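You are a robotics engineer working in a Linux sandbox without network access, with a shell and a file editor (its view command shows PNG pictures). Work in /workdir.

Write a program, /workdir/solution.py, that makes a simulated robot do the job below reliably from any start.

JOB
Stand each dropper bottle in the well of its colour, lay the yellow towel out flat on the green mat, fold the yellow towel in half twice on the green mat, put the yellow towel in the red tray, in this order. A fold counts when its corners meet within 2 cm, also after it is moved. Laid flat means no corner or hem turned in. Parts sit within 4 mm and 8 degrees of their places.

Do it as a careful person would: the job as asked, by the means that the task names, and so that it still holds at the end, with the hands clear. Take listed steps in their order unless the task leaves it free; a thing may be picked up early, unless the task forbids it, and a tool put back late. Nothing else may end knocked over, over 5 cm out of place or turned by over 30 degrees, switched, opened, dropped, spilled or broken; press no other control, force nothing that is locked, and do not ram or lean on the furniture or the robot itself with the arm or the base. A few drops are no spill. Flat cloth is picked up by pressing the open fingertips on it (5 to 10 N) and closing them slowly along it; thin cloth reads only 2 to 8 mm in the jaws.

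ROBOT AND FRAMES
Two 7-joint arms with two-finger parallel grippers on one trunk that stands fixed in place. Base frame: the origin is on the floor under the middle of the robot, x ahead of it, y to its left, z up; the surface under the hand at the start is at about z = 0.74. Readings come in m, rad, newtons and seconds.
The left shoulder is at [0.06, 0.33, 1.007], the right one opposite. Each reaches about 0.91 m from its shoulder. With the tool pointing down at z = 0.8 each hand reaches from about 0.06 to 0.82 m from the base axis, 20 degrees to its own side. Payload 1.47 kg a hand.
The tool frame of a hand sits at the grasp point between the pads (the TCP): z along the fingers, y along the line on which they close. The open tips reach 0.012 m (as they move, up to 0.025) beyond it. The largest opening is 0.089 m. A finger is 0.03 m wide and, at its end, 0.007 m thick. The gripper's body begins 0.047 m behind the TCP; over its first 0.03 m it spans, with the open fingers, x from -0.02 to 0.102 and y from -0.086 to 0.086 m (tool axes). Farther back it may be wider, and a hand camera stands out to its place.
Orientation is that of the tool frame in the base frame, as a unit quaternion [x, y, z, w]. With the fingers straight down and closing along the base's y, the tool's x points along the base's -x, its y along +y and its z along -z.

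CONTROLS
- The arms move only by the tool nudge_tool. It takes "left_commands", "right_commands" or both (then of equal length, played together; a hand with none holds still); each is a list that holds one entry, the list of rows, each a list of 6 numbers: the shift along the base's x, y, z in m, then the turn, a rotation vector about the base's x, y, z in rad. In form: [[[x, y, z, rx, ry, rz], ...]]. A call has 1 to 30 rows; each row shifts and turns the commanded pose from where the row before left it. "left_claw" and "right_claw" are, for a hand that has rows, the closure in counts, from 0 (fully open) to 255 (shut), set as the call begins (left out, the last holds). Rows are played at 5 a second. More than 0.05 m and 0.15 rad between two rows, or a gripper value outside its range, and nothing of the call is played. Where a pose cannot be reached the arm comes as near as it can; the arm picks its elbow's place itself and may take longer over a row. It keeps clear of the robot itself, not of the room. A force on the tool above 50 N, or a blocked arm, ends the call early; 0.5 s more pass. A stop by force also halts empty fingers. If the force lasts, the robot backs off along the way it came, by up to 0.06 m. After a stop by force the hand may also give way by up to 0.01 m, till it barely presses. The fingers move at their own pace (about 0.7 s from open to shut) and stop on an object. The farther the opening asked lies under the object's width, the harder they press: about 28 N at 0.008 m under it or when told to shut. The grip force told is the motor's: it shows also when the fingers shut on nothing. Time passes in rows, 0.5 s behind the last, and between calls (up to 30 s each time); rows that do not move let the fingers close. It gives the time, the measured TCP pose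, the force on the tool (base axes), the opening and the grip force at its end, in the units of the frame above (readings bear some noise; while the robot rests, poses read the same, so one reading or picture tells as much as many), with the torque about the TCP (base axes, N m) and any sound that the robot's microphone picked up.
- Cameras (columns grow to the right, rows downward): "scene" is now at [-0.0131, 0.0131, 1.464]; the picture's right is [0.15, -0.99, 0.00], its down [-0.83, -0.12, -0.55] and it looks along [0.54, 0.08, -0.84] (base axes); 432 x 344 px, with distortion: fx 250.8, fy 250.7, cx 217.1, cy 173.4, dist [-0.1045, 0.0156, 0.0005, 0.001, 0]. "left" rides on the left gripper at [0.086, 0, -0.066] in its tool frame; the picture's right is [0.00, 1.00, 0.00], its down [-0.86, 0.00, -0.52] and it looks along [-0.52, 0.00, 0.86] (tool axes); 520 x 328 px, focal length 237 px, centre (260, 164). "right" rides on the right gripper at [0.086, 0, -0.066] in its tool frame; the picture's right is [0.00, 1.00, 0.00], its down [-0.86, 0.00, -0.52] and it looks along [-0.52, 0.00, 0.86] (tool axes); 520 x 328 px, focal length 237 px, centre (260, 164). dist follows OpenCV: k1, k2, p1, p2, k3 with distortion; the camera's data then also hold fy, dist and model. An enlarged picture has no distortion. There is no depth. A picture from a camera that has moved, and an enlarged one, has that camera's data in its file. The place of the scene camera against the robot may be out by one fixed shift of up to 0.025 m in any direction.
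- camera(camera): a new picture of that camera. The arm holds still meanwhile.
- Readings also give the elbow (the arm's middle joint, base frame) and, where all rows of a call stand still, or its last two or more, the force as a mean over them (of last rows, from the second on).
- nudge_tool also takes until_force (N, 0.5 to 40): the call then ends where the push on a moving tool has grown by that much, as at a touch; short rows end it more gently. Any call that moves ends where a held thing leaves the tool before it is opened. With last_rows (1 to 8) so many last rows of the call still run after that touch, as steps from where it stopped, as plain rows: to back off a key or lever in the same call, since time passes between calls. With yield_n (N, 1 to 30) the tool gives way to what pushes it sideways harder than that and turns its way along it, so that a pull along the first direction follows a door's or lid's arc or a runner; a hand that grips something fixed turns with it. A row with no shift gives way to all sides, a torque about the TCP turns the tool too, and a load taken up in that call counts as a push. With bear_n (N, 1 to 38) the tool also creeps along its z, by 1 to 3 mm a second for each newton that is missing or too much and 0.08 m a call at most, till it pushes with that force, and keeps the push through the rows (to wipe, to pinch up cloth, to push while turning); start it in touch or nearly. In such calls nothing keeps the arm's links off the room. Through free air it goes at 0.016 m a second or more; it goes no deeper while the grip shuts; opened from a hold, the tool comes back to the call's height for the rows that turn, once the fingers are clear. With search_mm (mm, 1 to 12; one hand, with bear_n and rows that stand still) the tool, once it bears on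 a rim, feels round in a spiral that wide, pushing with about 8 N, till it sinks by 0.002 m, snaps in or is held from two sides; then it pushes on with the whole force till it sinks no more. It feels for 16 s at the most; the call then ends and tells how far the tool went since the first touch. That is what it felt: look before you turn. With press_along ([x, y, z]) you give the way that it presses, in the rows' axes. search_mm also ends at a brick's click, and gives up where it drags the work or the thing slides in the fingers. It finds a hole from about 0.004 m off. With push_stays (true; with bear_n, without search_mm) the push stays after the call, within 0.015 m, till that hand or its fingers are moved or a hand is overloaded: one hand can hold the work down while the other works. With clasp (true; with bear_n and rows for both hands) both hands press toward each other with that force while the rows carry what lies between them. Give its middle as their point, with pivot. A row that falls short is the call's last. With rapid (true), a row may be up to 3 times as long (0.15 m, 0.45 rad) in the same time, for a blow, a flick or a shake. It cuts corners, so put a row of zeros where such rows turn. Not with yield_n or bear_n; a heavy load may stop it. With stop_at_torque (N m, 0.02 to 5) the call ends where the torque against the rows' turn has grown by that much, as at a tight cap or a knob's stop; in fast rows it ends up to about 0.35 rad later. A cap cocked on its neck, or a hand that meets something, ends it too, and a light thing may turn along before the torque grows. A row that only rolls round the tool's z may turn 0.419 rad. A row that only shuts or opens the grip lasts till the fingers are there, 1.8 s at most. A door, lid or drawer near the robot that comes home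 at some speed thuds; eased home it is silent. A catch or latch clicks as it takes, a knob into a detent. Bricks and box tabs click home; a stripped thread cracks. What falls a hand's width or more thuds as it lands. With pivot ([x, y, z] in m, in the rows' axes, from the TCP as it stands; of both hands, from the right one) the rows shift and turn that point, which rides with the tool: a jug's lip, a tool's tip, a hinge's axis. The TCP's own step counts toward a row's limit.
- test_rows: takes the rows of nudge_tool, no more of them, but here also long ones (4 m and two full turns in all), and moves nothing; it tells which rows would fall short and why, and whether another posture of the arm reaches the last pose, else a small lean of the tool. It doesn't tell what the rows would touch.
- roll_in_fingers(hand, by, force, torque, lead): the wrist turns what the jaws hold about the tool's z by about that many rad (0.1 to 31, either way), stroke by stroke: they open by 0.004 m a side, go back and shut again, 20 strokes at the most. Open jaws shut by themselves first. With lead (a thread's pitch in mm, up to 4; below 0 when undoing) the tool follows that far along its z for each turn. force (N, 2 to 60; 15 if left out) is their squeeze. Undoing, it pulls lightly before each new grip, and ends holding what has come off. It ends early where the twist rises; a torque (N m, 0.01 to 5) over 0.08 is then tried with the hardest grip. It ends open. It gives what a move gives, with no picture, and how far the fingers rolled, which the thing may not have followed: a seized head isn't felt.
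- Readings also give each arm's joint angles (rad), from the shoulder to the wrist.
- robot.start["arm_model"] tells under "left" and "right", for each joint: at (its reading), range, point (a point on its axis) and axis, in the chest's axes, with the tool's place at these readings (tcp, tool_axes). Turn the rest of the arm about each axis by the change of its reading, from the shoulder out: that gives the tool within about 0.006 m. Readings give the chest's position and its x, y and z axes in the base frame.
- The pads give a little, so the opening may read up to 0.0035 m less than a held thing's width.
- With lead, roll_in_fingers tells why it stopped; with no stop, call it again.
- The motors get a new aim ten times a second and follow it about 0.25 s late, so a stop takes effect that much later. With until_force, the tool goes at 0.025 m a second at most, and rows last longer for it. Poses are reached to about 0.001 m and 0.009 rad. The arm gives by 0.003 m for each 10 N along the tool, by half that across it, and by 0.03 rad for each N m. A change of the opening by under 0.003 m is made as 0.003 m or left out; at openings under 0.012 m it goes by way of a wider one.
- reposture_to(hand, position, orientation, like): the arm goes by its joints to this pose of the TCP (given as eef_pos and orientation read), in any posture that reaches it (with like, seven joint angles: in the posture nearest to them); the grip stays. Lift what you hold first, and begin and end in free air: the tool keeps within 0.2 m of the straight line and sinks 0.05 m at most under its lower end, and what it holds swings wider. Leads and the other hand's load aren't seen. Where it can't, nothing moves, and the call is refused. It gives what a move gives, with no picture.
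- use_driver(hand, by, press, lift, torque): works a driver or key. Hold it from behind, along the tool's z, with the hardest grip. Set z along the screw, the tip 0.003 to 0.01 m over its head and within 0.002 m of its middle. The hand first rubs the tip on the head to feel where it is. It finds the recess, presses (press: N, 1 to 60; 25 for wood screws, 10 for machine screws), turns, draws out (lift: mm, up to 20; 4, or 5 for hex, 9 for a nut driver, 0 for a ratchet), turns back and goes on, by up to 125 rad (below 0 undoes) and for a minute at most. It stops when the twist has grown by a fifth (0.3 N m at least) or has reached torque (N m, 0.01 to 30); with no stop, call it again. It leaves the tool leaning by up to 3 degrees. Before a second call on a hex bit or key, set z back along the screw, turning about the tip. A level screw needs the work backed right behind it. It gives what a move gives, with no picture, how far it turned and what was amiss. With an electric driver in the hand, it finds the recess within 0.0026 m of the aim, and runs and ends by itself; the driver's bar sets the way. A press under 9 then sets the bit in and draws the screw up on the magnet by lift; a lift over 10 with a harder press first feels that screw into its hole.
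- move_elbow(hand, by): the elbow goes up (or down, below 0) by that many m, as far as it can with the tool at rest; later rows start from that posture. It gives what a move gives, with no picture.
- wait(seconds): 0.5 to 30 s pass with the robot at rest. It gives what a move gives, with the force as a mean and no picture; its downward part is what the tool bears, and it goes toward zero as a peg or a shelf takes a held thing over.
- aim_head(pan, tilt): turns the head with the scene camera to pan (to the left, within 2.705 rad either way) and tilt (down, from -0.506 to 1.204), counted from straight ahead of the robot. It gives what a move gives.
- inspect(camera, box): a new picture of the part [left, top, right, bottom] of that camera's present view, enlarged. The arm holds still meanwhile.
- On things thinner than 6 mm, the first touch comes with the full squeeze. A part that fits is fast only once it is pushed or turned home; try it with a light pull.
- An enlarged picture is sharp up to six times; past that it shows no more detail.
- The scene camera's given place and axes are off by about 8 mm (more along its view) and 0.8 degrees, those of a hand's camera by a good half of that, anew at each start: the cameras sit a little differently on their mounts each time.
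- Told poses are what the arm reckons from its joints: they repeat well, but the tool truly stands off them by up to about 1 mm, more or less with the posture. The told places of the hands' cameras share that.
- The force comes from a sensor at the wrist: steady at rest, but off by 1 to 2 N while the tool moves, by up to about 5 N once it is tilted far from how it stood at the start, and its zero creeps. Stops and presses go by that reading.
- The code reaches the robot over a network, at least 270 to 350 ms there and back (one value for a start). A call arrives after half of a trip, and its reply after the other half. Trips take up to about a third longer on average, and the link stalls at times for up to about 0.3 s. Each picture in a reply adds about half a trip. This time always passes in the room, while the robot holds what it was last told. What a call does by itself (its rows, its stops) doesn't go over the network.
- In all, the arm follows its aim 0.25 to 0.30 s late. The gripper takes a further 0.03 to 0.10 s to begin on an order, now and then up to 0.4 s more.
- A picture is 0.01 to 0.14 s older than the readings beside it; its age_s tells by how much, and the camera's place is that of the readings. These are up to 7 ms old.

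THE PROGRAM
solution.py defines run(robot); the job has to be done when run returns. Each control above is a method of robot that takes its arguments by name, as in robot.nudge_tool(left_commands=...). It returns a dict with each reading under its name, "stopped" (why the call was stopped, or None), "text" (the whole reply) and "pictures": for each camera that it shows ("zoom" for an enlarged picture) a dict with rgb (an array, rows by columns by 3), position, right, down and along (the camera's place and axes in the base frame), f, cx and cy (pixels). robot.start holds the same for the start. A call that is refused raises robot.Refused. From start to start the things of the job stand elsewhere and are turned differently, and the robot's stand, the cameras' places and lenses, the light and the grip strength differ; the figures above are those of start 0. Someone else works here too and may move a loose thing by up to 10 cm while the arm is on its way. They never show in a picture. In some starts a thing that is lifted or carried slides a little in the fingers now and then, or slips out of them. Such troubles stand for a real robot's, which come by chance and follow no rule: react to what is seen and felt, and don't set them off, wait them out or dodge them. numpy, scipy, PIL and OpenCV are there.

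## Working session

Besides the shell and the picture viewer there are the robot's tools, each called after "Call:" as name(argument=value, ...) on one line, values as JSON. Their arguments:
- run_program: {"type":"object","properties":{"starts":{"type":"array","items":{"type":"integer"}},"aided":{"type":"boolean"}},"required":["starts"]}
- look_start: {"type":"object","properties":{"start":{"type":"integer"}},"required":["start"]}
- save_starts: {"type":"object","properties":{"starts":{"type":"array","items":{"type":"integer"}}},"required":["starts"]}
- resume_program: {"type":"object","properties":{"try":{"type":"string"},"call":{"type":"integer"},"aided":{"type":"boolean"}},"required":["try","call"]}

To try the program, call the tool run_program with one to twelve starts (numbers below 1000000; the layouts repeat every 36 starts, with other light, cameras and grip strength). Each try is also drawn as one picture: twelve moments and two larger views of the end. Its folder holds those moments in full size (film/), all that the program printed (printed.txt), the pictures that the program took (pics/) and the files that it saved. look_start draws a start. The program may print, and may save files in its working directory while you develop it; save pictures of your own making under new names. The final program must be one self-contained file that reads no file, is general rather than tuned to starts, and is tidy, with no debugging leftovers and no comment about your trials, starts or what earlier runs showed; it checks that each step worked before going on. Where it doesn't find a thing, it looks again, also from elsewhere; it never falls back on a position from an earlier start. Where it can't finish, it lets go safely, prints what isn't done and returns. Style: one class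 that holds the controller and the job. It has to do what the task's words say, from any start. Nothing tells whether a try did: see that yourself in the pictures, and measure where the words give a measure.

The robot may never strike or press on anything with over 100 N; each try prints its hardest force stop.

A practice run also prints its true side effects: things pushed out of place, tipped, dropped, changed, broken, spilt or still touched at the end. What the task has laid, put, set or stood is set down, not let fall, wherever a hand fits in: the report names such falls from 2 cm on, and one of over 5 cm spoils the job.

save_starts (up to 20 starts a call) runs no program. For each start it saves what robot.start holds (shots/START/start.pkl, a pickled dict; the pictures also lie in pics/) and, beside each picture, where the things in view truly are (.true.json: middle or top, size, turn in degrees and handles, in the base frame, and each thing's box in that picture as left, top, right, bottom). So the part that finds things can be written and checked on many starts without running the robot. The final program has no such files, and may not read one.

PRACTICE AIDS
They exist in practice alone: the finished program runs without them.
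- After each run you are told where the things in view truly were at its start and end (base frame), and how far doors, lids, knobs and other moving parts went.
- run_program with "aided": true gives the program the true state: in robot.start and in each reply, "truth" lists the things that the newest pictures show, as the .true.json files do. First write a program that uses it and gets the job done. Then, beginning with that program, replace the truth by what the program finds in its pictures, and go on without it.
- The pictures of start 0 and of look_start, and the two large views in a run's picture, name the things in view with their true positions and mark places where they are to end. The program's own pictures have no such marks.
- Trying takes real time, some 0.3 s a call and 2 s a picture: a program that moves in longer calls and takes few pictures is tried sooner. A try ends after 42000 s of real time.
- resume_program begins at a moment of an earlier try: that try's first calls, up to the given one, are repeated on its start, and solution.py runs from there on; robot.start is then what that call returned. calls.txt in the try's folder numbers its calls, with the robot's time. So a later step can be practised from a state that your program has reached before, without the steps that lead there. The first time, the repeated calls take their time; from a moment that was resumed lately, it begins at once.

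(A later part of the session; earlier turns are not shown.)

```bash
cd /workdir; cat src/towel.py
```

```text
    # ------------------------------------------------------- seeing the towel

    def on_mat(self, points, margin=0.0):
        return (self.beyond(points, self.mat, self.mat_yaw, self.mat_size / 2) < -margin).all(-1)

    def cloth_mask(self, picture, points):
        """Which points of a raster show the towel."""
        colours = cv2.GaussianBlur(self.sample(picture, points), (3, 3), 0)
        warmth, redness, yellowness = (self.ratio(colours, *pair) for pair in ((RED, BLUE), (RED, GREEN), (GREEN, BLUE)))
        wood = ~self.on_mat(points, -0.01) & (redness > 0.02) & (redness < 0.2) & (yellowness > 0.05)
        if self.wood is None:
            self.wood = np.percentile(yellowness[wood], 35)
        yellow = (yellowness > self.wood + 0.1) & (np.abs(redness - 0.08) < 0.13)
        yellow |= self.on_mat(points, 0.003) & (warmth > self.wood + 0.05)
        if 'stand' in self.boxes:
            yellow &= (self.beyond(points, *self.boxes['stand'][:3]) > 0).any(-1)
        return self.largest(ndimage.binary_opening(ndimage.binary_closing(yellow, iterations=2), iterations=1))

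    def see_towel(self, centre):
        """Looks down on the towel and gives its shape; None if it is not there."""
        self.park('left')
        for _ in range(3):
            if not self.look_at('right', [*centre, self.mat_z], 0.45, (0, 0.3), (0.45, SIGHT, 0.6, 0.8)):
                return None
            picture = self.shoot('right')
            points = self.grid(centre, [0.3, 0.42], 0.001, self.mat_z + (0.006 if self.done > 2 else 0.002))
            self.wood = None
            mask = self.cloth_mask(picture, points)
            if mask.sum() < 4000:
                return None
            low, high = points[mask].min(0), points[mask].max(0)
            if self.in_sight(picture, points[mask]).all():
                picture = self.enlarge('right', list(product(*zip(low - 0.015, high + 0.015))))
                mask = self.cloth_mask(picture, points)
                break
            centre = (low + high)[:2] / 2
        return self.shape(mask, points[0, 0], picture)

    def find_towel(self, centre):
        """Looks for the towel where it should be, then all over the table."""
        for place in (centre, *(self.mat + np.array([(0, 0), (-0.05, -0.35), (0.25, -0.25), (0.25, 0), (-0.05, 0.2)]))):
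            towel = self.see_towel(place)
            if towel:
                return towel
            self.park('right')
        return None

    def shape(self, mask, origin, picture):
        """Mask, outline (anticlockwise, in steps of 1 mm), area and middle of the cloth."""
        contour = max(cv2.findContours(mask.astype(np.uint8), cv2.RETR_EXTERNAL, cv2.CHAIN_APPROX_NONE)[0], key=len)
        line = ndimage.gaussian_filter1d(contour[:, 0, ::-1].astype(float), 1.5, axis=0, mode='wrap')
        if cv2.contourArea(np.float32(line), True) < 0:
            line = line[::-1]
        run = np.r_[0, np.cumsum(np.linalg.norm(np.diff(line, axis=0), axis=1))]
        line = np.column_stack([np.interp(np.arange(0, run[-1]), run, column) for column in line.T])
        return dict(mask=mask, origin=origin[:2], height=origin[2], outline=origin[:2] + line / 1000, area=mask.sum() / 1e6,
                    middle=origin[:2] + np.argwhere(mask).mean(0) / 1000, picture=picture)

    @staticmethod
    def covers(towel, places):
        cells = np.moveaxis((places - towel['origin']) * 1000, -1, 0)
        return ndimage.map_coordinates(towel['mask'].astype(np.float32), cells, order=1)

    @staticmethod
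    def bulge(line):
        """How far a line strays from its chord."""
        chord = line[-1] - line[0]
        return np.abs((line - line[0]) @ [chord[1], -chord[0]]).max() / (np.linalg.norm(chord) + 1e-9)

    def tips(self, towel):
        """The points of the outline that jut out, each rated for being a true corner."""
        line = towel['outline']

        def angles(span):
            ahead, behind = (np.roll(line, k, 0) - line for k in (-span, span))
            return (self.heading(behind.T) - self.heading(ahead.T)) % (2 * np.pi)

        near, far = angles(8), angles(22)
        blend = near + far
        found = []
        for k in np.flatnonzero((blend == ndimage.minimum_filter1d(blend, 41, mode='wrap')) & (far < 2.5)):
            ahead, behind = (line[(k + sign * np.arange(3, 45)) % len(line)] for sign in (1, -1))
            crooked = self.bulge(ahead) + self.bulge(behind)
            odd = (max(far[k] - 1.65, (1.5 - far[k]) / 3, 0) / 0.35) ** 2 + (max(near[k] - 1.85, 0) / 0.35) ** 2
            inward = self.heading(self.unit(ahead[22] - line[k]) + self.unit(behind[22] - line[k]))
            found.append(dict(index=k, place=line[k], inward=inward, angle=far[k],
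                              rating=1 / (1 + odd + (crooked / 0.008) ** 2)))
        return found

    def corner_indices(self, towel):
        """Where a squarish outline has its corners."""
        yaw = self.rectangle(towel['outline'])[2]
        return (towel['outline'] @ self.towards(yaw + CORNER_ANGLES)).argmax(0)

    def corners(self, towel):
        return towel['outline'][self.corner_indices(towel)]

    def measure(self, towel):
        """The sides (left one first), how far the outline strays from them, and the corners' angles."""
        line, indices = towel['outline'], self.corner_indices(towel)
        corners = line[indices]
        stray = max(abs(cv2.pointPolygonTest(np.float32(corners), point, True)) for point in line[::4].tolist())
        ahead, behind = (self.unit(line[(indices + by) % len(line)] - corners) for by in (15, -15))
        return np.linalg.norm(np.roll(corners, -1, 0) - corners, axis=1), stray, np.arccos((ahead * behind).sum(1))

    def is_open(self, towel):
        """Whether the towel shows its full square, with no corner or hem turned in; waves that outlast ironing pass."""
        sides, stray, angles = self.measure(towel)
        shortest, waviest, bluntest = (0.945, 0.012, 2.12) if self.touches > 2 else (0.96, 0.008, 2.0)
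        return (towel['area'] > 0.96 * TOWEL_SIDE ** 2 and sides.min() > shortest * TOWEL_SIDE
                and stray < waviest and angles.max() < bluntest)

    # ----------------------------------------------------- handling the towel

    def pinch_pose(self, place, yaw, tilt, opening):
        """The tool pose whose finger tips rest on the mat either side of a place."""
        pose = self.frame([*place, self.mat_z], yaw, tilt)
        return self.moved(pose, pose[:3, :3] @ [0.015 * np.sign(tilt), 0, -self.tip_reach(opening)])

    def pinches(self, towel, tip, best_swing):
        """Tool poses that pinch the cloth close to a tip with both fingers on it, and their costs."""
        offsets, pad = np.linspace(-0.02, 0.02, 21), np.linspace(-0.015, 0.015, 11)
        options = []
        for swing in (-1, 0, 1):
            closing = tip['inward'] + swing * min(tip['angle'], 1.7) / 2
            along, across = self.towards(closing), self.towards(closing + np.pi / 2)
            places = tip['place'] + PINCH_INSET * along + offsets[:, None] * across
            cover = np.min([self.covers(towel, places[:, None] + pad[:, None] * across + side * (PINCH / 2 + 0.004) * along).mean(1)
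                            for side in (-1, 1)], 0)
            best = np.argmax(np.minimum(cover, 0.9) - 8 * np.abs(offsets))
            for flip, tilt in product((1, -1), (0, -0.25, 0.25, -0.5, 0.5)):
                options.append((self.pinch_pose(places[best], closing + flip * np.pi / 2, tilt, PINCH),
                                6 * max(0.7 - cover[best], 0) + (1.5 + 3 * (towel['area'] > 0.06)) * (swing != best_swing) + 1.5 * abs(tilt)))
        return options

    def load(self, hand, free):
        """The upward force on the finger tips, and how far off their middle it acts along the tool's y."""
        pose, force = self.pose(hand), self.force(hand) - free[hand + '_ft_force']
        torque = np.subtract(self.state[hand + '_ft_torque'], free[hand + '_ft_torque'])
        torque -= np.cross(self.tip_reach(self.width(hand)) * pose[:3, 2], force)
        return force[2], torque @ np.cross(pose[:3, 1], UP) / max(force[2], 1.0)

    def bear(self, hands, rows, force, shifts=None, **options):
        """Pushes the hands down with a force for so many rows, which share their shifts."""
        steps = {hand: np.tile(np.r_[shifts[hand] if shifts else (0, 0), 0, 0, 0, 0] / rows, (rows, 1)) for hand in hands}
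        return self.play(steps, bear_n=force, press_along=DOWN, **options)

    def press(self, hands, force):
        """Presses the open finger tips down from just above, rolling the hands till both fingers bear."""
        free, rolls = self.state, dict.fromkeys(hands, 0.0)
        self.bear(hands, 9, force)
        for _ in range(6):
            rows, ready = {hand: np.zeros((3, 6)) for hand in hands}, True
            for hand in hands:
                load, offset = self.load(hand, free)
                if load < 0.6 * force:
                    ready = False
                elif abs(offset) > 0.33 * self.width(hand):
                    grow = 1.6 if rolls[hand] * offset > 0 else 0.5
                    rolls[hand] = np.sign(offset) * min(grow * abs(rolls[hand]) or 0.02, 0.06)
                    rows[hand][0, 3:] = rolls[hand] * np.cross(self.pose(hand)[:3, 1], UP)
                    ready = False
            if ready or not self.play(rows, bear_n=force, press_along=DOWN):
                break

    def pinch(self, grips, width=PINCH):
        """Presses the open finger tips on the cloth and shuts them; True if all hands hold it."""
        for opening in (width, width + 0.014):
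            if not self.move({hand: [self.moved(grip, 0.022 * UP)] for hand, grip in grips.items()},
                             speed=0.15, settle=2, opening=opening):
                return False
            self.press(grips, 10)
            for share in (0.5, 0):
                self.bear(grips, 2, 10, opening=share * opening)
            grips = {hand: grip for hand, grip in grips.items() if self.width(hand) < 0.0015}
            if not grips:
                return True
            self.shift(grips, 0.03 * UP)
        return False

    def holds_cloth(self, hands):
        return all(self.width(hand) > 0.0008 for hand in hands)

    def work_finger(self, outs, openings, force, free=None):
        """Changes the opening under pressure while the finger away from each hand's out stays put.

        Given the readings in free air, it also rolls the hands so that both fingers keep bearing.
        """
        for opening in openings:
            rows = {}
            for hand, out in outs.items():
                pose, width = self.pose(hand), self.width(hand)
                closing = self.unit(pose[:2, 1])
                rows[hand] = np.array([[*(closing * np.sign(closing @ out) * (opening - width) / 2),
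                                        self.tip_reach(opening) - self.tip_reach(width), 0, 0, 0]])
                if free and width > 0.02:
                    load, offset = self.load(hand, free)
                    rows[hand][0, 3:] = 0.03 * np.clip(offset / width, -0.5, 0.5) * np.cross(pose[:3, 1], UP)
            self.play(rows, opening=opening, bear_n=force, press_along=DOWN)

    def let_go(self, outs, free):
        """Presses the pinched cloth down, draws the pinch out flat towards outs and lifts the fingers off."""
        self.bear(outs, 4, 6)
        self.work_finger(outs, np.linspace(0.016, 0.086, 6), 6, free)
        self.bear(outs, 4, 5, {hand: 0.02 * out for hand, out in outs.items()})
        self.leave({hand: [self.moved(self.pose(hand), 0.04 * UP)] for hand in outs})
        self.rise(outs, 0.14)

    def give_up(self, hands):
        """Lowers whatever cloth the hands still hold onto the mat, lets go of it and clears them away."""
        holding = [hand for hand in hands if 0.0008 < self.width(hand) < 0.02]
        lifted = [hand for hand in holding if self.pose(hand)[2, 3] > self.mat_z + 0.07]
        if len(lifted) == 1:
            for hand in set(hands) - set(lifted):
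                self.stay([hand], 2, opening=PINCH)
                self.park(hand)
        if lifted:
            heights = {hand: self.pose(hand)[2, 3] - self.mat_z - 0.025 for hand in lifted}
            self.move({hand: [self.held_at(hand, self.pose(hand), self.mat + [0, SIDE[hand] * aside], height)
                              for aside, height in ((0.1 * len(lifted) - 0.1, heights[hand]), (0.11, 0.015))]
                       for hand in lifted}, speed=0.15)
        self.stay(hands, 2, opening=PINCH)
        self.leave({hand: [self.moved(self.pose(hand), 0.03 * UP)] for hand in hands})
        self.rise(hands)

    def poise(self, hands, places, strokes, hover=0.012):
        """Holds shut finger tips just over places from which they can stroke; gives the hands' paths."""
        aims, choices = list(product(np.radians(np.arange(-90, 91, 30)), (0, 0.3, 0.55, 0.8))), {}
        for hand, place, stroke in zip(hands, places, strokes):
            poses = [self.pinch_pose(place, yaw, tilt, 0) for yaw, tilt in aims]
            choices[hand] = ([[self.moved(pose, [*(share * stroke), height])
                               for share, height in ((0, 0.07), (0, hover), (1, 0), (1, 0.07))] for pose in poses],
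                             [0.1 * abs(yaw) + tilt for yaw, tilt in aims])
        plan = self.plan(choices)
        if plan and self.enter(plan, 0) and self.move({hand: plan[hand]['path'][1:2] for hand in hands}, 0.15, 1):
            return {hand: plan[hand]['path'] for hand in hands}
        return None

    def stroke(self, strokes, force):
        """Presses the hands down, draws each along its stroke, and lifts them off."""
        self.bear(strokes, 7, force)
        self.bear(strokes, int(max(map(np.linalg.norm, strokes.values())) / 0.008) + 1, force, strokes)
        self.leave({hand: [self.moved(self.pose(hand), 0.04 * UP)] for hand in strokes}, 0.15)

    def slide(self, corners, shifts):
        """Draws the towel along with shut finger tips on its two leading corners, which unrolls its rear hem."""
        inwards = self.unit(corners.mean(0) - corners)
        leading = sorted(np.argsort(inwards @ shifts.mean(0))[:2], key=lambda k: -corners[k, 1])
        for pair in (leading, leading[::-1]):
            strokes = shifts[pair] + 0.003 * self.unit(corners[pair] - corners[pair].mean(0))
            if self.poise(HANDS, corners[pair] + 0.04 * inwards[pair], strokes):
                self.stroke(dict(zip(HANDS, strokes)), 6)
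                return True
        return False

    def iron(self, towel):
        """Pins either end of the worse diagonal in turn and strokes out over the other, to undo pleats and curls."""
        corners, angles = self.corners(towel), self.measure(towel)[2]
        lacks = 1.39 * TOWEL_SIDE - np.linalg.norm(corners[:2] - corners[2:], axis=1)
        k = np.argmax(lacks + 0.04 * np.maximum(angles[:2], angles[2:]))
        ends = corners[[k, k + 2]]
        outs = self.unit(ends - ends[::-1])
        strokes = outs * (0.045 + np.clip(lacks[k], 0, 0.025))
        paths = self.poise(HANDS, ends - 0.033 * outs, strokes)
        if paths:
            for hand, other, stroke in zip(HANDS, HANDS[::-1], strokes):
                self.bear([other], 8, 12, push_stays=True)
                self.stroke({hand: stroke}, 5)
                if hand == 'left':
                    self.move({hand: [self.moved(paths[hand][1], 0.02 * UP), paths[hand][1]],
                               other: [self.moved(paths[other][1], 0.02 * UP), paths[other][1]]}, speed=0.15)
            self.leave({'left': [self.moved(self.pose('left'), 0.04 * UP)]}, 0.15)
        return bool(paths)

    def held_at(self, hand, grip, place, height, turn=0.0):
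        """The pose that takes the finger tips of a grip to a place, turned about the upright."""
        pose = self.moved(grip, turn=turn * UP, to=[*place, self.mat_z + height + 0.025])
        for _ in range(2):
            pose = self.in_reach(hand, pose)
            lowest = 0.025 * pose[:3, 2] - [0, 0, 0.015 * abs(pose[2, 0])]
            pose[:3, 3] = np.array([*place, self.mat_z + height]) - lowest
        return pose

    def trail(self, grips, ideal):
        """Lifts the towel with one of the grips and draws it out across the mat, turned as near ideally as can be."""
        way, lane = np.array([0, -1.0]), self.mat - [0.03, 0]
        paths, costs = [], []
        for (grip, cost), turn in product(grips, {ideal, ideal / 2, 0.0}):
            paths.append([self.moved(grip, 0.09 * UP), grip, self.held_at('right', grip, grip[:2, 3], 0.2),
                          self.held_at('right', grip, lane - 0.13 * way, 0.34, turn / 2),
                          self.held_at('right', grip, lane + 0.06 * way, 0.07, turn),
                          self.held_at('right', grip, lane + 0.13 * way, 0.008, turn)])
            costs.append(cost + 0.5 * abs(turn - ideal))
        plan = self.plan({'right': (paths, costs)})
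        if plan is None:
            return False
        path = plan['right']['path']
        if (self.enter(plan, PINCH) and self.pinch({'right': path[1]}) and self.move({'right': path[2:4]}, settle=2)
                and self.holds_cloth(plan)):
            self.move({'right': path[4:]})
        self.give_up(plan)
        return True

    def spread_plan(self, towel, pair):
        """Plans to lift two tips (left hand's first), stretch them and draw the towel down along x.

        The towel trails towards way, which is 1 for away from the robot, and is laid short of the mat's
        middle. The hands land going backwards, so that the hem below them points outwards.
        """
        span = pair[0]['place'] - pair[1]['place']
        way = np.sign((towel['middle'] - pair[0]['place']) @ [span[1], -span[0]])
        narrow, wide = np.clip(np.linalg.norm(span) / 2 - 0.015, 0.075, 0.17), TOWEL_SIDE / 2 - 0.013
        shoulder = self.model['right']['point'][0]
        farthest = shoulder[0] + np.sqrt(UPRIGHT_REACH ** 2 - (self.mat[1] - wide - shoulder[1]) ** 2) - 0.087
        centre = max(self.mat[0] - 0.05, 0.39) if way > 0 else np.clip(self.mat[0] + 0.05, 0.5, farthest)
        start = min(0.23, 0.86 - centre) if way > 0 else 0.23
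        choices = {}
        for hand, tip in zip(HANDS, pair):
            side = SIDE[hand]
            turn = self.wrapped(self.heading([way, -side]) - tip['inward'])
            grips, costs = zip(*self.pinches(towel, tip, way * side))
            choices[hand] = ([[self.moved(grip, 0.07 * UP), grip, self.held_at(hand, grip, grip[:2, 3], 0.1)] + [
                self.held_at(hand, grip, [centre + along * way, self.mat[1] + side * aside], height, turn)
                for along, aside, height in ((0.08, narrow, 0.29), (start, wide, 0.28), (start - 0.05, wide, 0.23),
                                             (0.03, wide, 0.09), (-0.066, wide, 0.027), (-0.03, wide, 0.014),
                                             (-0.026, wide, 0.004), (-0.087, wide, 0.004), (-0.087, wide, 0.11))]
                              for grip in grips], costs)
        return self.plan(choices), way

    def spread(self, plan, way):
        """Carries out a spread_plan; False if the cloth got away."""
        paths = {hand: plan[hand]['path'] for hand in HANDS}
        if (self.enter(plan, PINCH) and self.pinch({hand: paths[hand][1] for hand in HANDS})
                and self.move({hand: paths[hand][2:3] for hand in HANDS}, speed=0.15) and self.holds_cloth(HANDS)
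                and self.move({hand: paths[hand][3:4] for hand in HANDS}, speed=0.2, settle=2)):
            self.move({hand: [self.moved(self.pose(hand), [0, self.mat[1] + limit - self.pose(hand)[1, 3], 0])]
                       for hand, limit in zip(HANDS, (0.18, -0.18))}, speed=0.025, until_force=2.5)
            tips = {hand: (self.pose(hand) @ [0, 0, 0.02, 1])[1] for hand in HANDS}
            apart, wide = min(tips['left'] - tips['right'] - 0.005, TOWEL_SIDE), TOWEL_SIDE / 2 - 0.013
            paths = {hand: [self.moved(pose, [0, SIDE[hand] * (apart / 2 - wide), 0]) for pose in paths[hand]] for hand in HANDS}
            if (self.holds_cloth(HANDS) and self.move({hand: paths[hand][4:6] for hand in HANDS}, speed=0.2)
                    and self.move({hand: paths[hand][6:8] for hand in HANDS}, speed=0.15)):
                free = self.state
                self.move({hand: paths[hand][8:10] for hand in HANDS}, speed=0.05)
                self.let_go(dict.fromkeys(HANDS, np.array([-way, 0])), free)
                return True
        self.give_up(HANDS)
        return False

    def pairs(self, towel):
        """Pairs of tips, the likeliest to be neighbouring corners first; those just used come late."""
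        line, rated = towel['outline'], []
        for a, b in combinations(self.tips(towel), 2):
            apart = np.linalg.norm(a['place'] - b['place'])
            arcs = (line[a['index']:b['index'] + 1], np.r_[line[b['index']:], line[:a['index'] + 1]])
            crooked = min(self.bulge(arc) for arc in arcs)
            score = (0.15 + a['rating']) * (0.15 + b['rating']) * (0.5 + 0.5 / (1 + (crooked / 0.03) ** 2))
            score *= np.interp(apart, [0.07, 0.09, 0.27, 0.31, 0.33], [0, 0.5, 1, 1, 0.25 if towel['area'] > 0.035 else 1])
            for places in self.used:
                again = sum(np.linalg.norm(places - tip['place'], axis=1).min() < 0.06 for tip in (a, b))
                score *= (1, 0.6 if towel['area'] < 0.06 else 0.3, 0.1)[again]
            if score > 0:
                rated.append((score, a, b))
        return sorted(rated, key=lambda entry: -entry[0])

    def fetch(self, towel):
        """Takes the towel to the mat by a place well away from its outline and from the tray's rim."""
        places = towel['origin'] + np.argwhere(towel['mask']) / 1000
        room = ndimage.distance_transform_edt(towel['mask'])[towel['mask']] / 1000
        if self.tray is not None:
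            room = np.minimum(room, np.abs(self.beyond(places, *self.boxes['tray'][:3]).max(-1)) - 0.025)
            self.mind_tray(-0.012)
        self.trail([(self.pinch_pose(places[room.argmax()], yaw, tilt, PINCH), tilt)
                    for yaw, tilt in product((0, -0.5, 0.5), (0, 0.3, 0.55, 0.8))], 0.0)
        self.mind_tray()

    def open_out(self, towel):
        """Spreads the towel by two of its tips, or else draws it out by one."""
        if self.in_tray(towel['middle']):
            return self.fetch(towel)
        for _, a, b in self.pairs(towel)[:5]:
            plans = [(plan, way) for plan, way in (self.spread_plan(towel, pair) for pair in ((a, b), (b, a))) if plan]
            if plans:
                plan, way = min(plans, key=lambda entry: sum(option['cost'] for option in entry[0].values()))
                if self.spread(plan, way):
                    self.trailing = way
                    self.used = [np.array([self.pose(hand)[:2, 3] + [-0.05 * way, 0.013 * SIDE[hand]] for hand in HANDS])]
                else:
                    self.used.append(np.array([a['place'], b['place']]))
                return
        self.used = []
        if not any(self.trail(self.pinches(towel, tip, 0), self.wrapped(np.pi / 2 - tip['inward']))
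                   for tip in sorted(self.tips(towel), key=lambda tip: -tip['rating'])):
            self.fetch(towel)

    def touch_up(self, towel):
        """Slides a towel that is all but flat onto the mat's middle, or irons it there; False if neither can be done."""
        corners = self.corners(towel)
        self.touches += 1
        if self.on_mat(towel['outline'], 0.004).all():
            return self.iron(towel)
        return self.slide(corners, self.mat + TOWEL_SIDE * 0.7 * self.towards(self.mat_yaw + CORNER_ANGLES).T - corners)

    def draw_on(self, towel, way):
        """Slides a towel that is mostly open along x, short of the table's front; False if there is no room."""
        corners = self.corners(towel)
        run = max(0.06 * way, min(self.front_x - 0.013 - corners[:, 0].min(), 0))
        slid = towel['area'] > 0.068 and abs(run) > 0.025 and self.slide(corners, np.tile([run, 0], (4, 1)))
        self.used = [places + [run * slid, 0] for places in self.used]
        return slid

    def flatten(self, towel):
        """One go at getting the towel flat and onto the middle of the mat."""
        way, self.trailing = self.trailing, 0
        beyond_reach = towel['outline'][:, 0].max() > UPRIGHT_REACH + 0.07
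        if not (way and not self.is_open(towel) and self.draw_on(towel, way)
                or towel['area'] > 0.082 and self.touches < 4 + self.is_open(towel) * 2 and self.touch_up(towel)
                or beyond_reach and self.draw_on(towel, -1)):
            self.touches = 0
            self.open_out(towel)
        return self.mat - [0.02, 0.01]

    def lies_flat(self, towel):
        return self.is_open(towel) and self.on_mat(towel['outline'], 0.004).all()
```

```bash
cd /workdir; cat src/fold.py src/tail.py dev/dbg.py
```

```text
    # ---------------------------------------------------------------- folding

    def swatch(self, towel, corner, inward, first, last):
        """The cloth's pattern on a square between two distances from the hems that meet in a corner."""
        runs = np.arange(first, last, 0.001)
        places = corner + runs[:, None, None] * self.towards(inward - np.pi / 4) + runs[:, None] * self.towards(inward + np.pi / 4)
        tones = self.sample(towel['picture'], np.dstack([places, np.full(places.shape[:2], towel['height'])]), 'tones')
        cloth = np.min([self.covers(towel, places + by) for by in product((-0.002, 0.002), repeat=2)], 0) > 0.9
        return np.nan_to_num(np.where(cloth[..., None], tones - np.nanmedian(tones[cloth], 0), 0))

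    def note_pattern(self, towel):
        corners = self.corners(towel)
        self.swatches = [self.swatch(towel, corner, self.heading(corners.mean(0) - corner), 0.004, 0.075) for corner in corners]

    def loose_corners(self, towel):
        """The corners of a folded towel's top layer, found by their pattern.

        Each has its place, the heading from it into the towel, the tip of the layers
        under it, and the widest gap among the layers' corners that can be seen.
        """
        corners, line, found = self.corners(towel), towel['outline'], []
        for k, corner in enumerate(corners):
            inward = self.heading(self.unit(corners[k - 1] - corner) + self.unit(corners[k - 3] - corner))
            best, place = 0.62, None
            for turned in inward + np.radians(np.arange(-16, 17, 4)):
                seen = self.swatch(towel, corner, turned, -0.026, 0.115)
                for swatch in self.swatches:
                    _, likeness, _, cell = cv2.minMaxLoc(cv2.matchTemplate(seen, swatch, cv2.TM_CCOEFF_NORMED))
                    if likeness > best:
                        best, place = likeness, corner + self.towards(turned + np.radians([45, -45])) @ np.subtract(cell, 30) / 1000
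            if place is not None:
                tips = line[(line @ self.towards(inward + np.radians([155, 180, 205]))).argmax(0)]
                found.append(dict(place=place, inward=inward, tip=tips[cdist([place], tips).argmax()],
                                  gap=cdist([place, *tips], tips).max()))
        return found

    def corners_meet(self, towel, count):
        gaps = [corner['gap'] for corner in self.loose_corners(towel)]
        return len(gaps) == count and max(gaps) < (0.014 if self.goes < 3 else 0.018)

    def crease_ends(self, towel, first):
        """Where a line that halves two opposite sides meets the outline."""
        corners = np.roll(self.corners(towel), -first, 0)
        a, b = (corners[0] + corners[1]) / 2, (corners[2] + corners[3]) / 2
        line = a + np.linspace(-0.2, 1.2, 400)[:, None] * (b - a)
        return line[self.covers(towel, line) > 0.5][[0, -1]]

    def edge_grips(self, end, out, leans):
        """Pinch poses just inside an edge that close along it, leaning outwards, and their costs."""
        return [(self.pinch_pose(end - out * (0.016 - 0.008 * np.sign(lean)), self.heading(flip * out), -flip * lean, CREASE_PINCH),
                 0.5 * rank) for flip, (rank, lean) in product((1, -1), enumerate(leans))]

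    def lay_path(self, hand, grip, crease, centre, way, low):
        """Lifts a hand's end of a crease, draws the hanging halves along way onto centre, and leaves."""
        held = grip[:2, 3] + 0.025 * grip[:2, 2]
        across = np.array([-way[1], way[0]])
        across *= np.sign(across @ (crease[0] - crease[1]))
        turn = self.wrapped(self.heading(across) - self.heading(crease[0] - crease[1]))
        place = centre + across * ((held - crease.mean(0)) @ self.unit(crease[0] - crease[1]))
        path = [self.held_at(hand, grip, held, low + 0.142)] + [
            self.held_at(hand, grip, place + along * way, low + height, turn)
            for along, height in ((-0.2, 0.125), (-0.07, 0.088), (0.025, 0.03), (0.058, 0.0))]
        return path + [self.in_reach(hand, self.moved(path[-1], [*(along * way + SIDE[hand] * apart * across), height]))
                       for along, apart, height in ((0.035, 0, 0.03), (0.04, 0.04, 0.1))]

    def lay_fold(self, plan):
        """Runs the lay_paths that end a plan; the opened fingers stroke the crease over as they leave."""
        paths = {hand: plan[hand]['path'][-7:] for hand in HANDS}
        if not (self.move({hand: paths[hand][:2] for hand in HANDS}, speed=0.15, settle=2) and self.holds_cloth(HANDS)
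                and self.move({hand: paths[hand][2:5] for hand in HANDS}, speed=0.12)):
            return False
        self.stay(HANDS, 2, opening=0.03)
        self.leave({hand: paths[hand][5:] for hand in HANDS})
        return True

    def fold_once(self, towel):
        """Lifts the towel by the middles of its side hems and lays it down, the crease towards the robot."""
        self.note_pattern(towel)
        way = -self.towards(self.mat_yaw)
        crease = self.crease_ends(towel, 0)
        centre = self.mat + way * np.clip(self.mat[0] - 0.57, -0.08, 0.05)
        choices = {}
        for hand, end in zip(HANDS, crease):
            grips, costs = zip(*self.edge_grips(end, self.unit(end - crease.mean(0)), (0, 0.2, -0.2, 0.35)))
            choices[hand] = ([[self.moved(grip, 0.08 * UP), grip, *self.lay_path(hand, grip, crease, centre, way, 0.008)]
                              for grip in grips], costs)
        plan = self.plan(choices)
        if plan and not (self.enter(plan, CREASE_PINCH) and self.pinch({hand: plan[hand]['path'][1] for hand in HANDS}, CREASE_PINCH)
                         and self.lay_fold(plan)):
            self.give_up(HANDS)
        return centre

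    def is_halved(self, towel):
        """Whether the towel lies as a neat half on the mat; layers that miss each other would widen it."""
        sides, stray, _ = self.measure(towel)
        return (np.abs(sides - [0.148, 0.297, 0.148, 0.297]).max() < 0.012 and stray < 0.011
                and self.on_mat(towel['outline'], -0.01).all() and self.corners_meet(towel, 2))

    def take_ridge(self, path):
        """Shuts the left hand on both layers of the ridge, reaching deeper if it gets only one."""
        for depth in (0.0, 0.012):
            self.move({'left': [self.moved(path[-1], -depth * UP)]}, speed=0.12)
            self.stay(['left'], 3, opening=0)
            if self.width('left') > TWO_LAYERS:
                return self.shift(['left'], depth * UP, speed=0.05)
            self.stay(['left'], 2, opening=0.07)
        return False

    def fold_again(self, towel):
        """The right hand raises a ridge from the spine, the left takes it at the open edge, and both lay it down."""
        way = self.towards(self.mat_yaw - np.pi / 2)
        crease = self.crease_ends(towel, 1)
        out = self.unit(crease[1] - crease[0])
        draw = np.array([*(0.05 * out), 0.0])
        centre = np.clip([0.55, 0.03], self.mat - [0.085, 0.075], self.mat + [0.08, -0.02])
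        choices = {}
        for hand, end, leans in zip(HANDS, crease, ((0, 0.15, -0.15), (0.45, 0.55, 0.35, 0.65))):
            grips, costs = zip(*self.edge_grips(end, -SIDE[hand] * out, leans))
            if hand == 'right':
                shifts = [draw + 0.08 * UP, 0 * UP, 0.025 * UP + draw / 4, *[draw + 0.052 * UP] * 3]
            else:
                shifts = [*[0.1 * UP] * 4, draw + 0.1 * UP, draw + 0.033 * UP]
            paths = [[self.moved(grip, shift) for shift in shifts] for grip in grips]
            choices[hand] = ([path + self.lay_path(hand, path[-1], crease + draw[:2], centre, way, shifts[-1][2] - 0.015)
                              for path in paths], costs)
        plan = self.plan(choices)
        if plan:
            left, right = (plan[hand]['path'] for hand in HANDS)
            if not (self.enter(plan, CREASE_PINCH) and self.pinch({'right': right[1]}, CREASE_PINCH)
                    and self.move({'right': right[2:4]}, speed=0.08) and self.move({'left': left[4:5]}, speed=0.12, opening=0.07)
                    and self.take_ridge(left[:6]) and self.lay_fold(plan)):
                self.give_up(HANDS)
        return centre

    def is_quartered(self, towel):
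        """Whether the towel lies folded twice, neatly or not."""
        sides, stray, _ = self.measure(towel)
        return np.abs(sides - 0.15).max() < 0.025 and stray < 0.02 and len(self.loose_corners(towel)) == 1

    def is_folded(self, towel):
        return self.is_quartered(towel) and self.corners_meet(towel, 1)

    def spine(self, towel, share):
        """A place on the second crease, a share of its length from its open end, and the way out from there."""
        corner, = self.loose_corners(towel)
        corners = self.corners(towel)
        _, a, b, _ = np.roll(corners, -cdist([corner['place']], corners).argmin(), 0)
        out = self.towards(corner['inward'] + np.pi / 4)
        line = a + share * (b - a) + np.linspace(-0.04, 0.03, 141)[:, None] * out
        return line[self.covers(towel, line) > 0.5][-1], out

    def straddles(self, place, out, opening):
        """Pinch poses at a place that close along out, leaning more and more towards the robot, and their costs."""
        along = np.array([-out[1], out[0]])
        return [(self.pinch_pose(place, self.heading(flip * along), lean * np.sign(flip * along[0]), opening), 3 * lean)
                for flip, lean in product((1, -1), (0, 0.3, 0.55, 0.75, 0.9))]

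    def neaten(self, towel):
        """One finger lays the spine down and pins it, while the other strokes the top layer out."""
        spine, out = self.spine(towel, 0.3)
        grips, costs = zip(*self.straddles(spine - 0.045 * out, out, 0.055))
        self.mind_tray(-0.012)
        plan = self.plan({'right': ([[self.moved(grip, [*(aside * out), height]) for aside, height
                                      in ((0.02, 0.08), (0.02, 0.026), (0, 0.011), (0, 0.08))] for grip in grips], costs)})
        self.mind_tray()
        if plan and self.enter(plan, 0.055):
            free = self.state
            if self.move({'right': plan['right']['path'][1:3]}, speed=0.08):
                self.bear(plan, 6, 8)
                self.work_finger({'right': -out}, (0.063, 0.071, 0.079, 0.087), 8, free)
            self.leave({'right': [self.moved(self.pose('right'), 0.08 * UP)]})
        return towel['middle']

    # --------------------------------------------------------------- the tray

    def find_tray(self):
        """Finds the red tray with the right hand's camera."""
        centres = [] if self.tray is None else [self.tray]
        for centre in centres + list(self.mat + np.array([(0.2, -0.3), (-0.05, -0.4), (0.3, -0.05)])):
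            if not self.look_at('right', [*centre, self.table_z], 0.4, (0, -0.4, 0.4), (SIGHT, 0.55, 0.8, 1.0)):
                continue
            picture, points = self.shoot('right'), self.grid(centre, 0.35, 0.002, self.table_z + TRAY_HEIGHT)
            colours = self.sample(picture, points)
            red = (self.ratio(colours, RED, GREEN) > 0.27) & (np.abs(self.ratio(colours, GREEN, BLUE)) < 0.25)
            red = self.largest(ndimage.binary_opening(red, iterations=1))
            if red.any():
                middle, sides, yaw = self.rectangle(points[red])
                if np.abs(sides - TRAY_SIDE).max() < 0.035:
                    self.tray, self.tray_yaw = middle, yaw
                    self.mind_tray()
                    return True
        return False

    def mind_tray(self, margin=0.02):
        """Has plans keep so far above the tray; with no margin the fingers may reach into it."""
        if self.tray is not None:
            self.boxes['tray'] = (self.tray, self.tray_yaw, TRAY_SIDE / 2, TRAY_HEIGHT + margin)

    def in_tray(self, places, margin=0.0):
        return self.tray is not None and (self.beyond(places, *self.boxes['tray'][:3]) < margin).all()

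    def stow_plan(self, spine, out):
        """Plans to pinch the spine, one finger on the mat beyond it, and to draw the towel in over the tray's rim."""
        paths, costs = [], []
        for (grip, cost), quarter, skew in product(self.straddles(spine - 0.008 * out, out, CREASE_PINCH), range(4), (0, 0.25, -0.25)):
            way = self.towards(self.tray_yaw + quarter * np.pi / 2 + skew)
            turn = self.wrapped(self.heading(way) - self.heading(out))
            if abs(turn) < 1.7:
                grip = self.moved(grip, turn=0.1 * np.array([-out[1], out[0], 0]))
                offset = Rotation.from_rotvec(turn * UP).apply(grip[:3, 3] - [*spine, 0])
                paths.append([self.moved(grip, 0.08 * UP), grip, self.moved(grip, [*(0.01 * out), 0.045])] + [
                    self.moved(grip, offset, turn * UP, to=[*(self.tray + run * way), height])
                    for run, height in ((-0.145, 0.055), (-0.045, 0.06), (0.035, 0.05), (0.067, 0.014), (0.067, 0.09))])
                costs.append(cost + 6 * abs(skew) + 0.7 * abs(turn))
        self.mind_tray(0.0)
        plan = self.plan({'right': (paths, costs)})
        self.mind_tray()
        return plan

    def stow(self, towel):
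        """Takes the folded towel into the tray by its spine."""
        spine, out = self.spine(towel, 0.5)
        plan = self.find_tray() and self.stow_plan(spine, out)
        if not plan or not self.enter(plan, CREASE_PINCH):
            return towel['middle']
        path = plan['right']['path']
        self.move({'right': [self.moved(path[1], 0.025 * UP)]}, speed=0.15)
        self.bear(plan, 12, 10)
        self.work_finger({'right': out}, (0.035, 0.027, 0.019, 0.012), 10)
        self.bear(plan, 2, 10, opening=0)
        if not (self.holds_cloth(plan) and self.move({'right': path[2:3]}, speed=0.1) and self.holds_cloth(plan)
                and self.move({'right': path[3:6]}, speed=0.12)):
            self.give_up(plan)
            return towel['middle']
        self.move({'right': path[6:7]}, speed=0.05, until_force=4)
        self.stay(plan, 3, opening=0.035)
        self.leave({'right': [self.moved(self.pose('right'), 0.08 * UP)]})
        self.find_tray()
        return self.tray

    def lies_in_tray(self, towel):
        return self.is_quartered(towel) and self.in_tray(towel['outline'], -0.003)

    def is_stowed(self, towel):
        return self.lies_in_tray(towel) and self.corners_meet(towel, 1)

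    # ---------------------------------------------------------------- the job

    def next_go(self, towel):
        """Counts a step that the towel shows done, and gives the action that suits it; None once all are done.

        A towel that suits none of a step's actions, or has had enough goes at it, is spread anew.
        """
        goals = {1: self.lies_flat, 2: self.is_halved, 3: self.is_folded, 4: self.is_stowed}
        actions = {2: [(self.lies_flat, self.fold_once)],
                   3: [(self.is_halved, self.fold_again), (self.is_quartered, self.neaten)],
                   4: [(self.lies_in_tray, self.neaten), (self.is_quartered, self.stow)]}
        if goals[self.done](towel):
            self.done, self.goes = self.done + 1, 0
        if self.done == len(STEPS):
            return None
        for suits, action in actions.get(self.done, []):
            if self.goes < 4 and suits(towel):
                self.goes += 1
                return action
        if self.done > 1:
            self.done, self.used = 1, []
        return self.flatten

    def treat_towel(self):
        """Works on the towel, looking at it after each go."""
        self.boxes['stand'] = (self.stand, self.stand_yaw, STAND_HALF, STAND_HEIGHT)
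        self.clutter = 0.03
        self.park('left')
        self.find_tray()
        towel = self.find_towel(self.mat + [-0.08, -0.27])
        for _ in range(45):
            action = towel and self.next_go(towel)
            if not action:
                return
            self.park('right')
            towel = self.find_towel(action(towel))

    def work(self):
        """Does the job's steps in their order, and reports those that are not done."""
        try:
            if (self.survey() or self.survey()) and self.rack_bottles():
                self.done = 1
                self.treat_towel()
        except Exception as error:
            print('Stopped by', repr(error))
            if self.holds_bottle():
                self.set_bottle_down(len(WELLS) - 1)
            self.give_up(HANDS)
        for hand in HANDS:
            self.park(hand)
        for step in STEPS[self.done:]:
            print('Not done:', step)


def run(robot):
    Job(robot).work()
import time, pickle, traceback
def which(robot): return min(STARTS,key=lambda k:np.abs(np.array(STARTS[k])-robot.start['left_eef_pos'][:2]).sum())
NAMES='white black brown pink purple blue teal green yellow orange red'.split()
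class Halt(BaseException): pass
def r3(x): return np.round(x,3).tolist()
def mm(x): return np.round(np.multiply(x,1000),1).tolist()
class Dbg(Job):
    LIMIT=9000
    def __init__(s, robot):
        s.T={}; s.n=0; s.t0=time.time(); s.npic=0
        for k,v in MODEL.items(): robot.start.setdefault(k,v)
        s.note(robot.start); s.k=which(robot)
        Job.__init__(s,robot)
    def note(s,o):
        for t in o.get('truth',[]) or []: s.T.setdefault(t['name'],{}).update(t)
    def log(s,m):
        with open('log.txt','a') as f: f.write(str(m)+'\n')
    def late(s):
        if time.time()-s.t0>s.LIMIT: raise Halt
    def call(s,control,**kw):
        s.n+=1
        try: o=Job.call(s,control,**kw)
        except s.robot.Refused as e: s.log(f'   ({s.n} {control}) REFUSED {str(e)[:200]}'); raise
        s.note(o)
        if control in ('nudge_tool','reposture_to','move_elbow'):
            with open('joints.txt','a') as f: f.write(repr((s.n,control,{k:v for k,v in o.items() if k.startswith(('left_','right_','time'))},{k:(v if 'commands' not in k else (len(v[0]),r3(np.sum(v[0],0)))) for k,v in kw.items()}))+'\n')
        extra=[l[:130] for l in o['text'].split('\n') if not l.startswith(('time:','left_','right_','chest','head pan','left joints','right joints','taken','hardest press','stops so far')) and 'as much as was asked' not in l]
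        if extra and control!='inspect': s.log(f"   ({s.n} {control}) "+' / '.join(extra))
        return o
    def say(s,msg,hands=()):
        out=f"[{s.n} t={s.state['time']:.0f} r={time.time()-s.t0:.0f}] {msg}"
        for k in hands: out+=f" | {k[0]} {r3(s.state[k+'_eef_pos'])} F{s.state[k+'_ft_force']} w{s.state[k+'_width']}"
        s.log(out)
    def truth(s):
        t=s.T.get('yellow towel')
        if not t: return ''
        C=np.array(t['own_corners']); D=np.linalg.norm(C[:,None]-C,axis=2)
        return f"open {t['lies_open']} top {t['top_z']} gaps {np.round(np.sort(D[np.triu_indices(4,1)])*1000).astype(int).tolist()}"
    def keep(s,name,**data):
        s.npic+=1
        for k,v in data.items():
            if isinstance(v,dict) and 'tones' in v: data[k]={a:b for a,b in v.items() if a!='tones' and isinstance(a,str)}
            if isinstance(v,dict) and 'picture' in v: data[k]=dict(v,picture={a:b for a,b in v['picture'].items() if a!='tones'})
        pickle.dump(dict(data,truth={k:dict(v) for k,v in s.T.items()},mount=s.mount,mat=s.mat,n=s.n,state={k:v for k,v in s.state.items() if k not in ('pictures','truth')}),open(f'd{s.npic:03d}_{name}.pkl','wb'))
    def plan(s,choices):
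        t=time.process_time(); p=Job.plan(s,choices)
        if p is None: s.log(f'   plan FAILED {[(h,len(c[0])) for h,c in choices.items()]}')
        elif max(o['cost'] for o in p.values())>3: s.log('   plan '+str({h:(int(o['index']),round(float(o['cost']),2),bool(o['by_joints'])) for h,o in p.items()})+f' cpu {time.process_time()-t:.1f}')
        return p
    def adopt(s,geo,mount):
        s.mat,s.mat_size,s.mat_yaw,s.mat_z,s.wall_y=[np.array(g) if isinstance(g,list) else g for g in geo]; s.mount={h:np.array(m) for h,m in mount.items()}; m=s.mat; s.table_z=s.mat_z-0.002
        s.front_x=m[0]-0.228; s.stand=np.array([*(m+[.12,.275]),.74]); s.stand_yaw=0.; s.clutter=0.03
        s.boxes={'stand':(s.stand,0.,STAND_HALF,STAND_HEIGHT)}
    def survey(s):
        r=Job.survey(s); s.say(f'survey {r} {r3(s.mat)} {s.wall_y-s.mat[1]:.3f} {s.front_x-s.mat[0]:.3f}'); return r
    # bottles
    def enlarge(s,hand,points):
        p=Job.enlarge(s,hand,points)
        if hand=='left': s.keep('zoom',pic=p,stand=s.stand)
        return p
    def tb(s,w): t=s.T.get(NAMES[w]+' dropper bottle',dict(centre=[0,0,0],tilt=-1)); return np.array(t['centre']),t['tilt']
    def aim_at_bottle(s,w):
        f=Job.aim_at_bottle(s,w); s.say(f"aim {NAMES[w]} "+('NONE' if f is None else f"err {mm((f-s.tb(w)[0])[:2])} moved {mm((f-s.feet[w])[:2])}")+f" tilt {np.arccos(-s.pose('left')[2,2]):.2f}"); return f
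    def aim_at_well(s,w,reach):
        old=s.stand; f=Job.aim_at_well(s,w,reach)
        if f is None or reach<0.005: s.say(f"  well shift {mm((s.stand-old)[:2])} "+('NONE' if f is None else '')+f" foot-true {mm(s.held_foot()+0.0385*UP-s.tb(w)[0])} tilt {s.tb(w)[1]} w {s.width('left')}")
        return f
    def sink(s,d,v):
        z=s.pose('left')[2,3]; r=Job.sink(s,d,v)
        if r: s.say(f"  touch after {(z-s.pose('left')[2,3])*1000:.1f}/{d*1000:.0f}")
        return r
    def rack_bottle(s,w,plan):
        r=Job.rack_bottle(s,w,plan)
        if not r: s.say(f'FAILED {NAMES[w]} {s.tb(w)}',['left'])
        s.late(); return r
    def survey_stand(s):
        s.late(); r=Job.survey_stand(s); s.say(f'stand {r} {None if s.stand is None else (r3(s.stand[:2]-s.mat),round(s.stand_yaw,3))}'); return r
    def survey_bottles(s,wells,f):
        Job.survey_bottles(s,wells,f); s.say(f'found {len(s.feet)}+{len(s.fallen)}/{len(wells)} '+str({NAMES[w]:round(1000*float(np.linalg.norm((f-s.tb(w)[0])[:2]))) for w,f in s.feet.items()})+str({NAMES[w]:(r3(f+0.0385*a),s.tb(w)) for w,(f,a) in s.fallen.items()}))
    def aim_at_fallen(s,w):
        r=Job.aim_at_fallen(s,w); s.say(f"aim fallen {NAMES[w]} "+('NONE' if r is None else f"err {mm(r[0]+0.0385*r[1]-s.tb(w)[0])} axis {np.degrees(s.heading(r[1])):.0f}")+f" {s.T.get(NAMES[w]+' dropper bottle')}"); return r
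    def right_bottle(s,w):
        r=Job.right_bottle(s,w); s.say(f"righted {NAMES[w]} {r} standing {w in s.feet}"); return r
    def filled_wells(s):
        r=Job.filled_wells(s); s.say(f'filled {sorted(r)} racked {sorted(s.racked)}'); return r
    def rack_bottles(s):
        r=Job.rack_bottles(s); s.say(f'BOTTLES {r} bias {mm(s.bias)}'); return r
    # towel
    def see_towel(s,c):
        t=Job.see_towel(s,c)
        if t:
            sd,st,bl=s.measure(t); s.say(f"seen area {t['area']:.4f} at {r3(t['middle']-s.mat)} {np.round(sd*1000).astype(int).tolist()} stray {st*1000:.1f} blunt {bl.max():.2f} "+''.join(n for n,f in (('OPEN ',s.is_open),('FLAT ',s.lies_flat)) if f(t))+(f"est {[round(c['gap']*1000) for c in s.loose_corners(t)]} " if s.done>1 else '')+'| '+s.truth())
            s.keep('towel',towel=t,geo=(s.mat,s.mat_size,s.mat_yaw,s.mat_z,s.wall_y),tray=(s.tray,s.tray_yaw))
        else: s.say('seen NONE '+s.truth())
        s.late(); return t
    def find_tray(s):
        r=Job.find_tray(s); s.say(f"tray {r} {None if s.tray is None else r3(s.tray)} {s.T.get('red tray',{}).get('top')}"); return r
    def pinch(s,grips,width=PINCH):
        n=s.n; r=Job.pinch(s,grips,width); s.say(f"  pinch {r} calls {s.n-n} "+str({h[0]:s.width(h) for h in grips})); return r
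    def spread_plan(s,towel,pair):
        p,w=Job.spread_plan(s,towel,pair)
        if p: p['left']['pair']=pair
        return p,w
    def spread(s,plan,way):
        a,b=plan['left']['pair']; C=np.array(s.T['yellow towel']['own_corners'])[:,:2] if 'yellow towel' in s.T else np.zeros((4,2)); nm=lambda t:'abcd'[np.linalg.norm(C-t['place'],axis=1).argmin()]+str(round(1000*float(np.linalg.norm(C-t['place'],axis=1).min())))
        s.say(f"SPREAD {nm(a)} {nm(b)} apart {np.linalg.norm(a['place']-b['place']):.3f} way {way}"); s.keep('marks',marks=[a['place'],b['place']])
        r=Job.spread(s,plan,way)
        if not r: s.say('  spread FAILED',HANDS)
        return r
    def trail(s,g,i):
        r=Job.trail(s,g,i); s.say(f'TRAIL {r}'); return r
    def fetch(s,t): s.say('FETCH'); return Job.fetch(s,t)
    def slide(s,c,sh):
        r=Job.slide(s,c,sh); s.say(f'SLIDE {r} {r3(sh.mean(0))}'); return r
    def give_up(s,hands): s.say('  give up',hands); Job.give_up(s,hands)
    def fold_once(s,t): s.say('FOLD1'); return Job.fold_once(s,t)
    def fold_again(s,t): s.say('FOLD2'); return Job.fold_again(s,t)
    def take_ridge(s,path):
        n=s.n; r=Job.take_ridge(s,path); s.say(f'  ridge {r} calls {s.n-n}',HANDS); return r
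    def stow(s,t):
        s.say('STOW'); return Job.stow(s,t)
    def stow_plan(s,a,b):
        p=Job.stow_plan(s,a,b)
        if p: q=p['right']['path']; s.say(f"  lean {np.arcsin(abs(q[1][2,0])):.2f} way {np.degrees(s.heading((q[5]-q[3])[:2,3])):.0f}")
        return p
    def iron(s,t):
        r=Job.iron(s,t); s.say(f'IRON {r}'); return r
    def neaten(s,t): s.say('NEATEN'); return Job.neaten(s,t)
    def push_bottle(s,w,p):
        r=Job.push_bottle(s,w,p); s.say(f'pushed {NAMES[w]} {r}',['left']); return r
    def fallen_plan(s,w):
        r=Job.fallen_plan(s,w); s.say(f"  fallen plan {NAMES[w]} "+('NONE' if not r else f"upright {r[4][2]} opening {r[2]} cost {r[0]['left']['cost']:.1f}")); return r
    def feel_for_bottle(s,w):
        r=Job.feel_for_bottle(s,w); s.say(f'felt {NAMES[w]} {r}'); return r
    def go(s): s.work()
def run(robot):
    b=X(robot)
    try: b.go()
    except Halt: b.say('HALT')
    except Exception: b.log(traceback.format_exc()); print(traceback.format_exc()[-600:])
```

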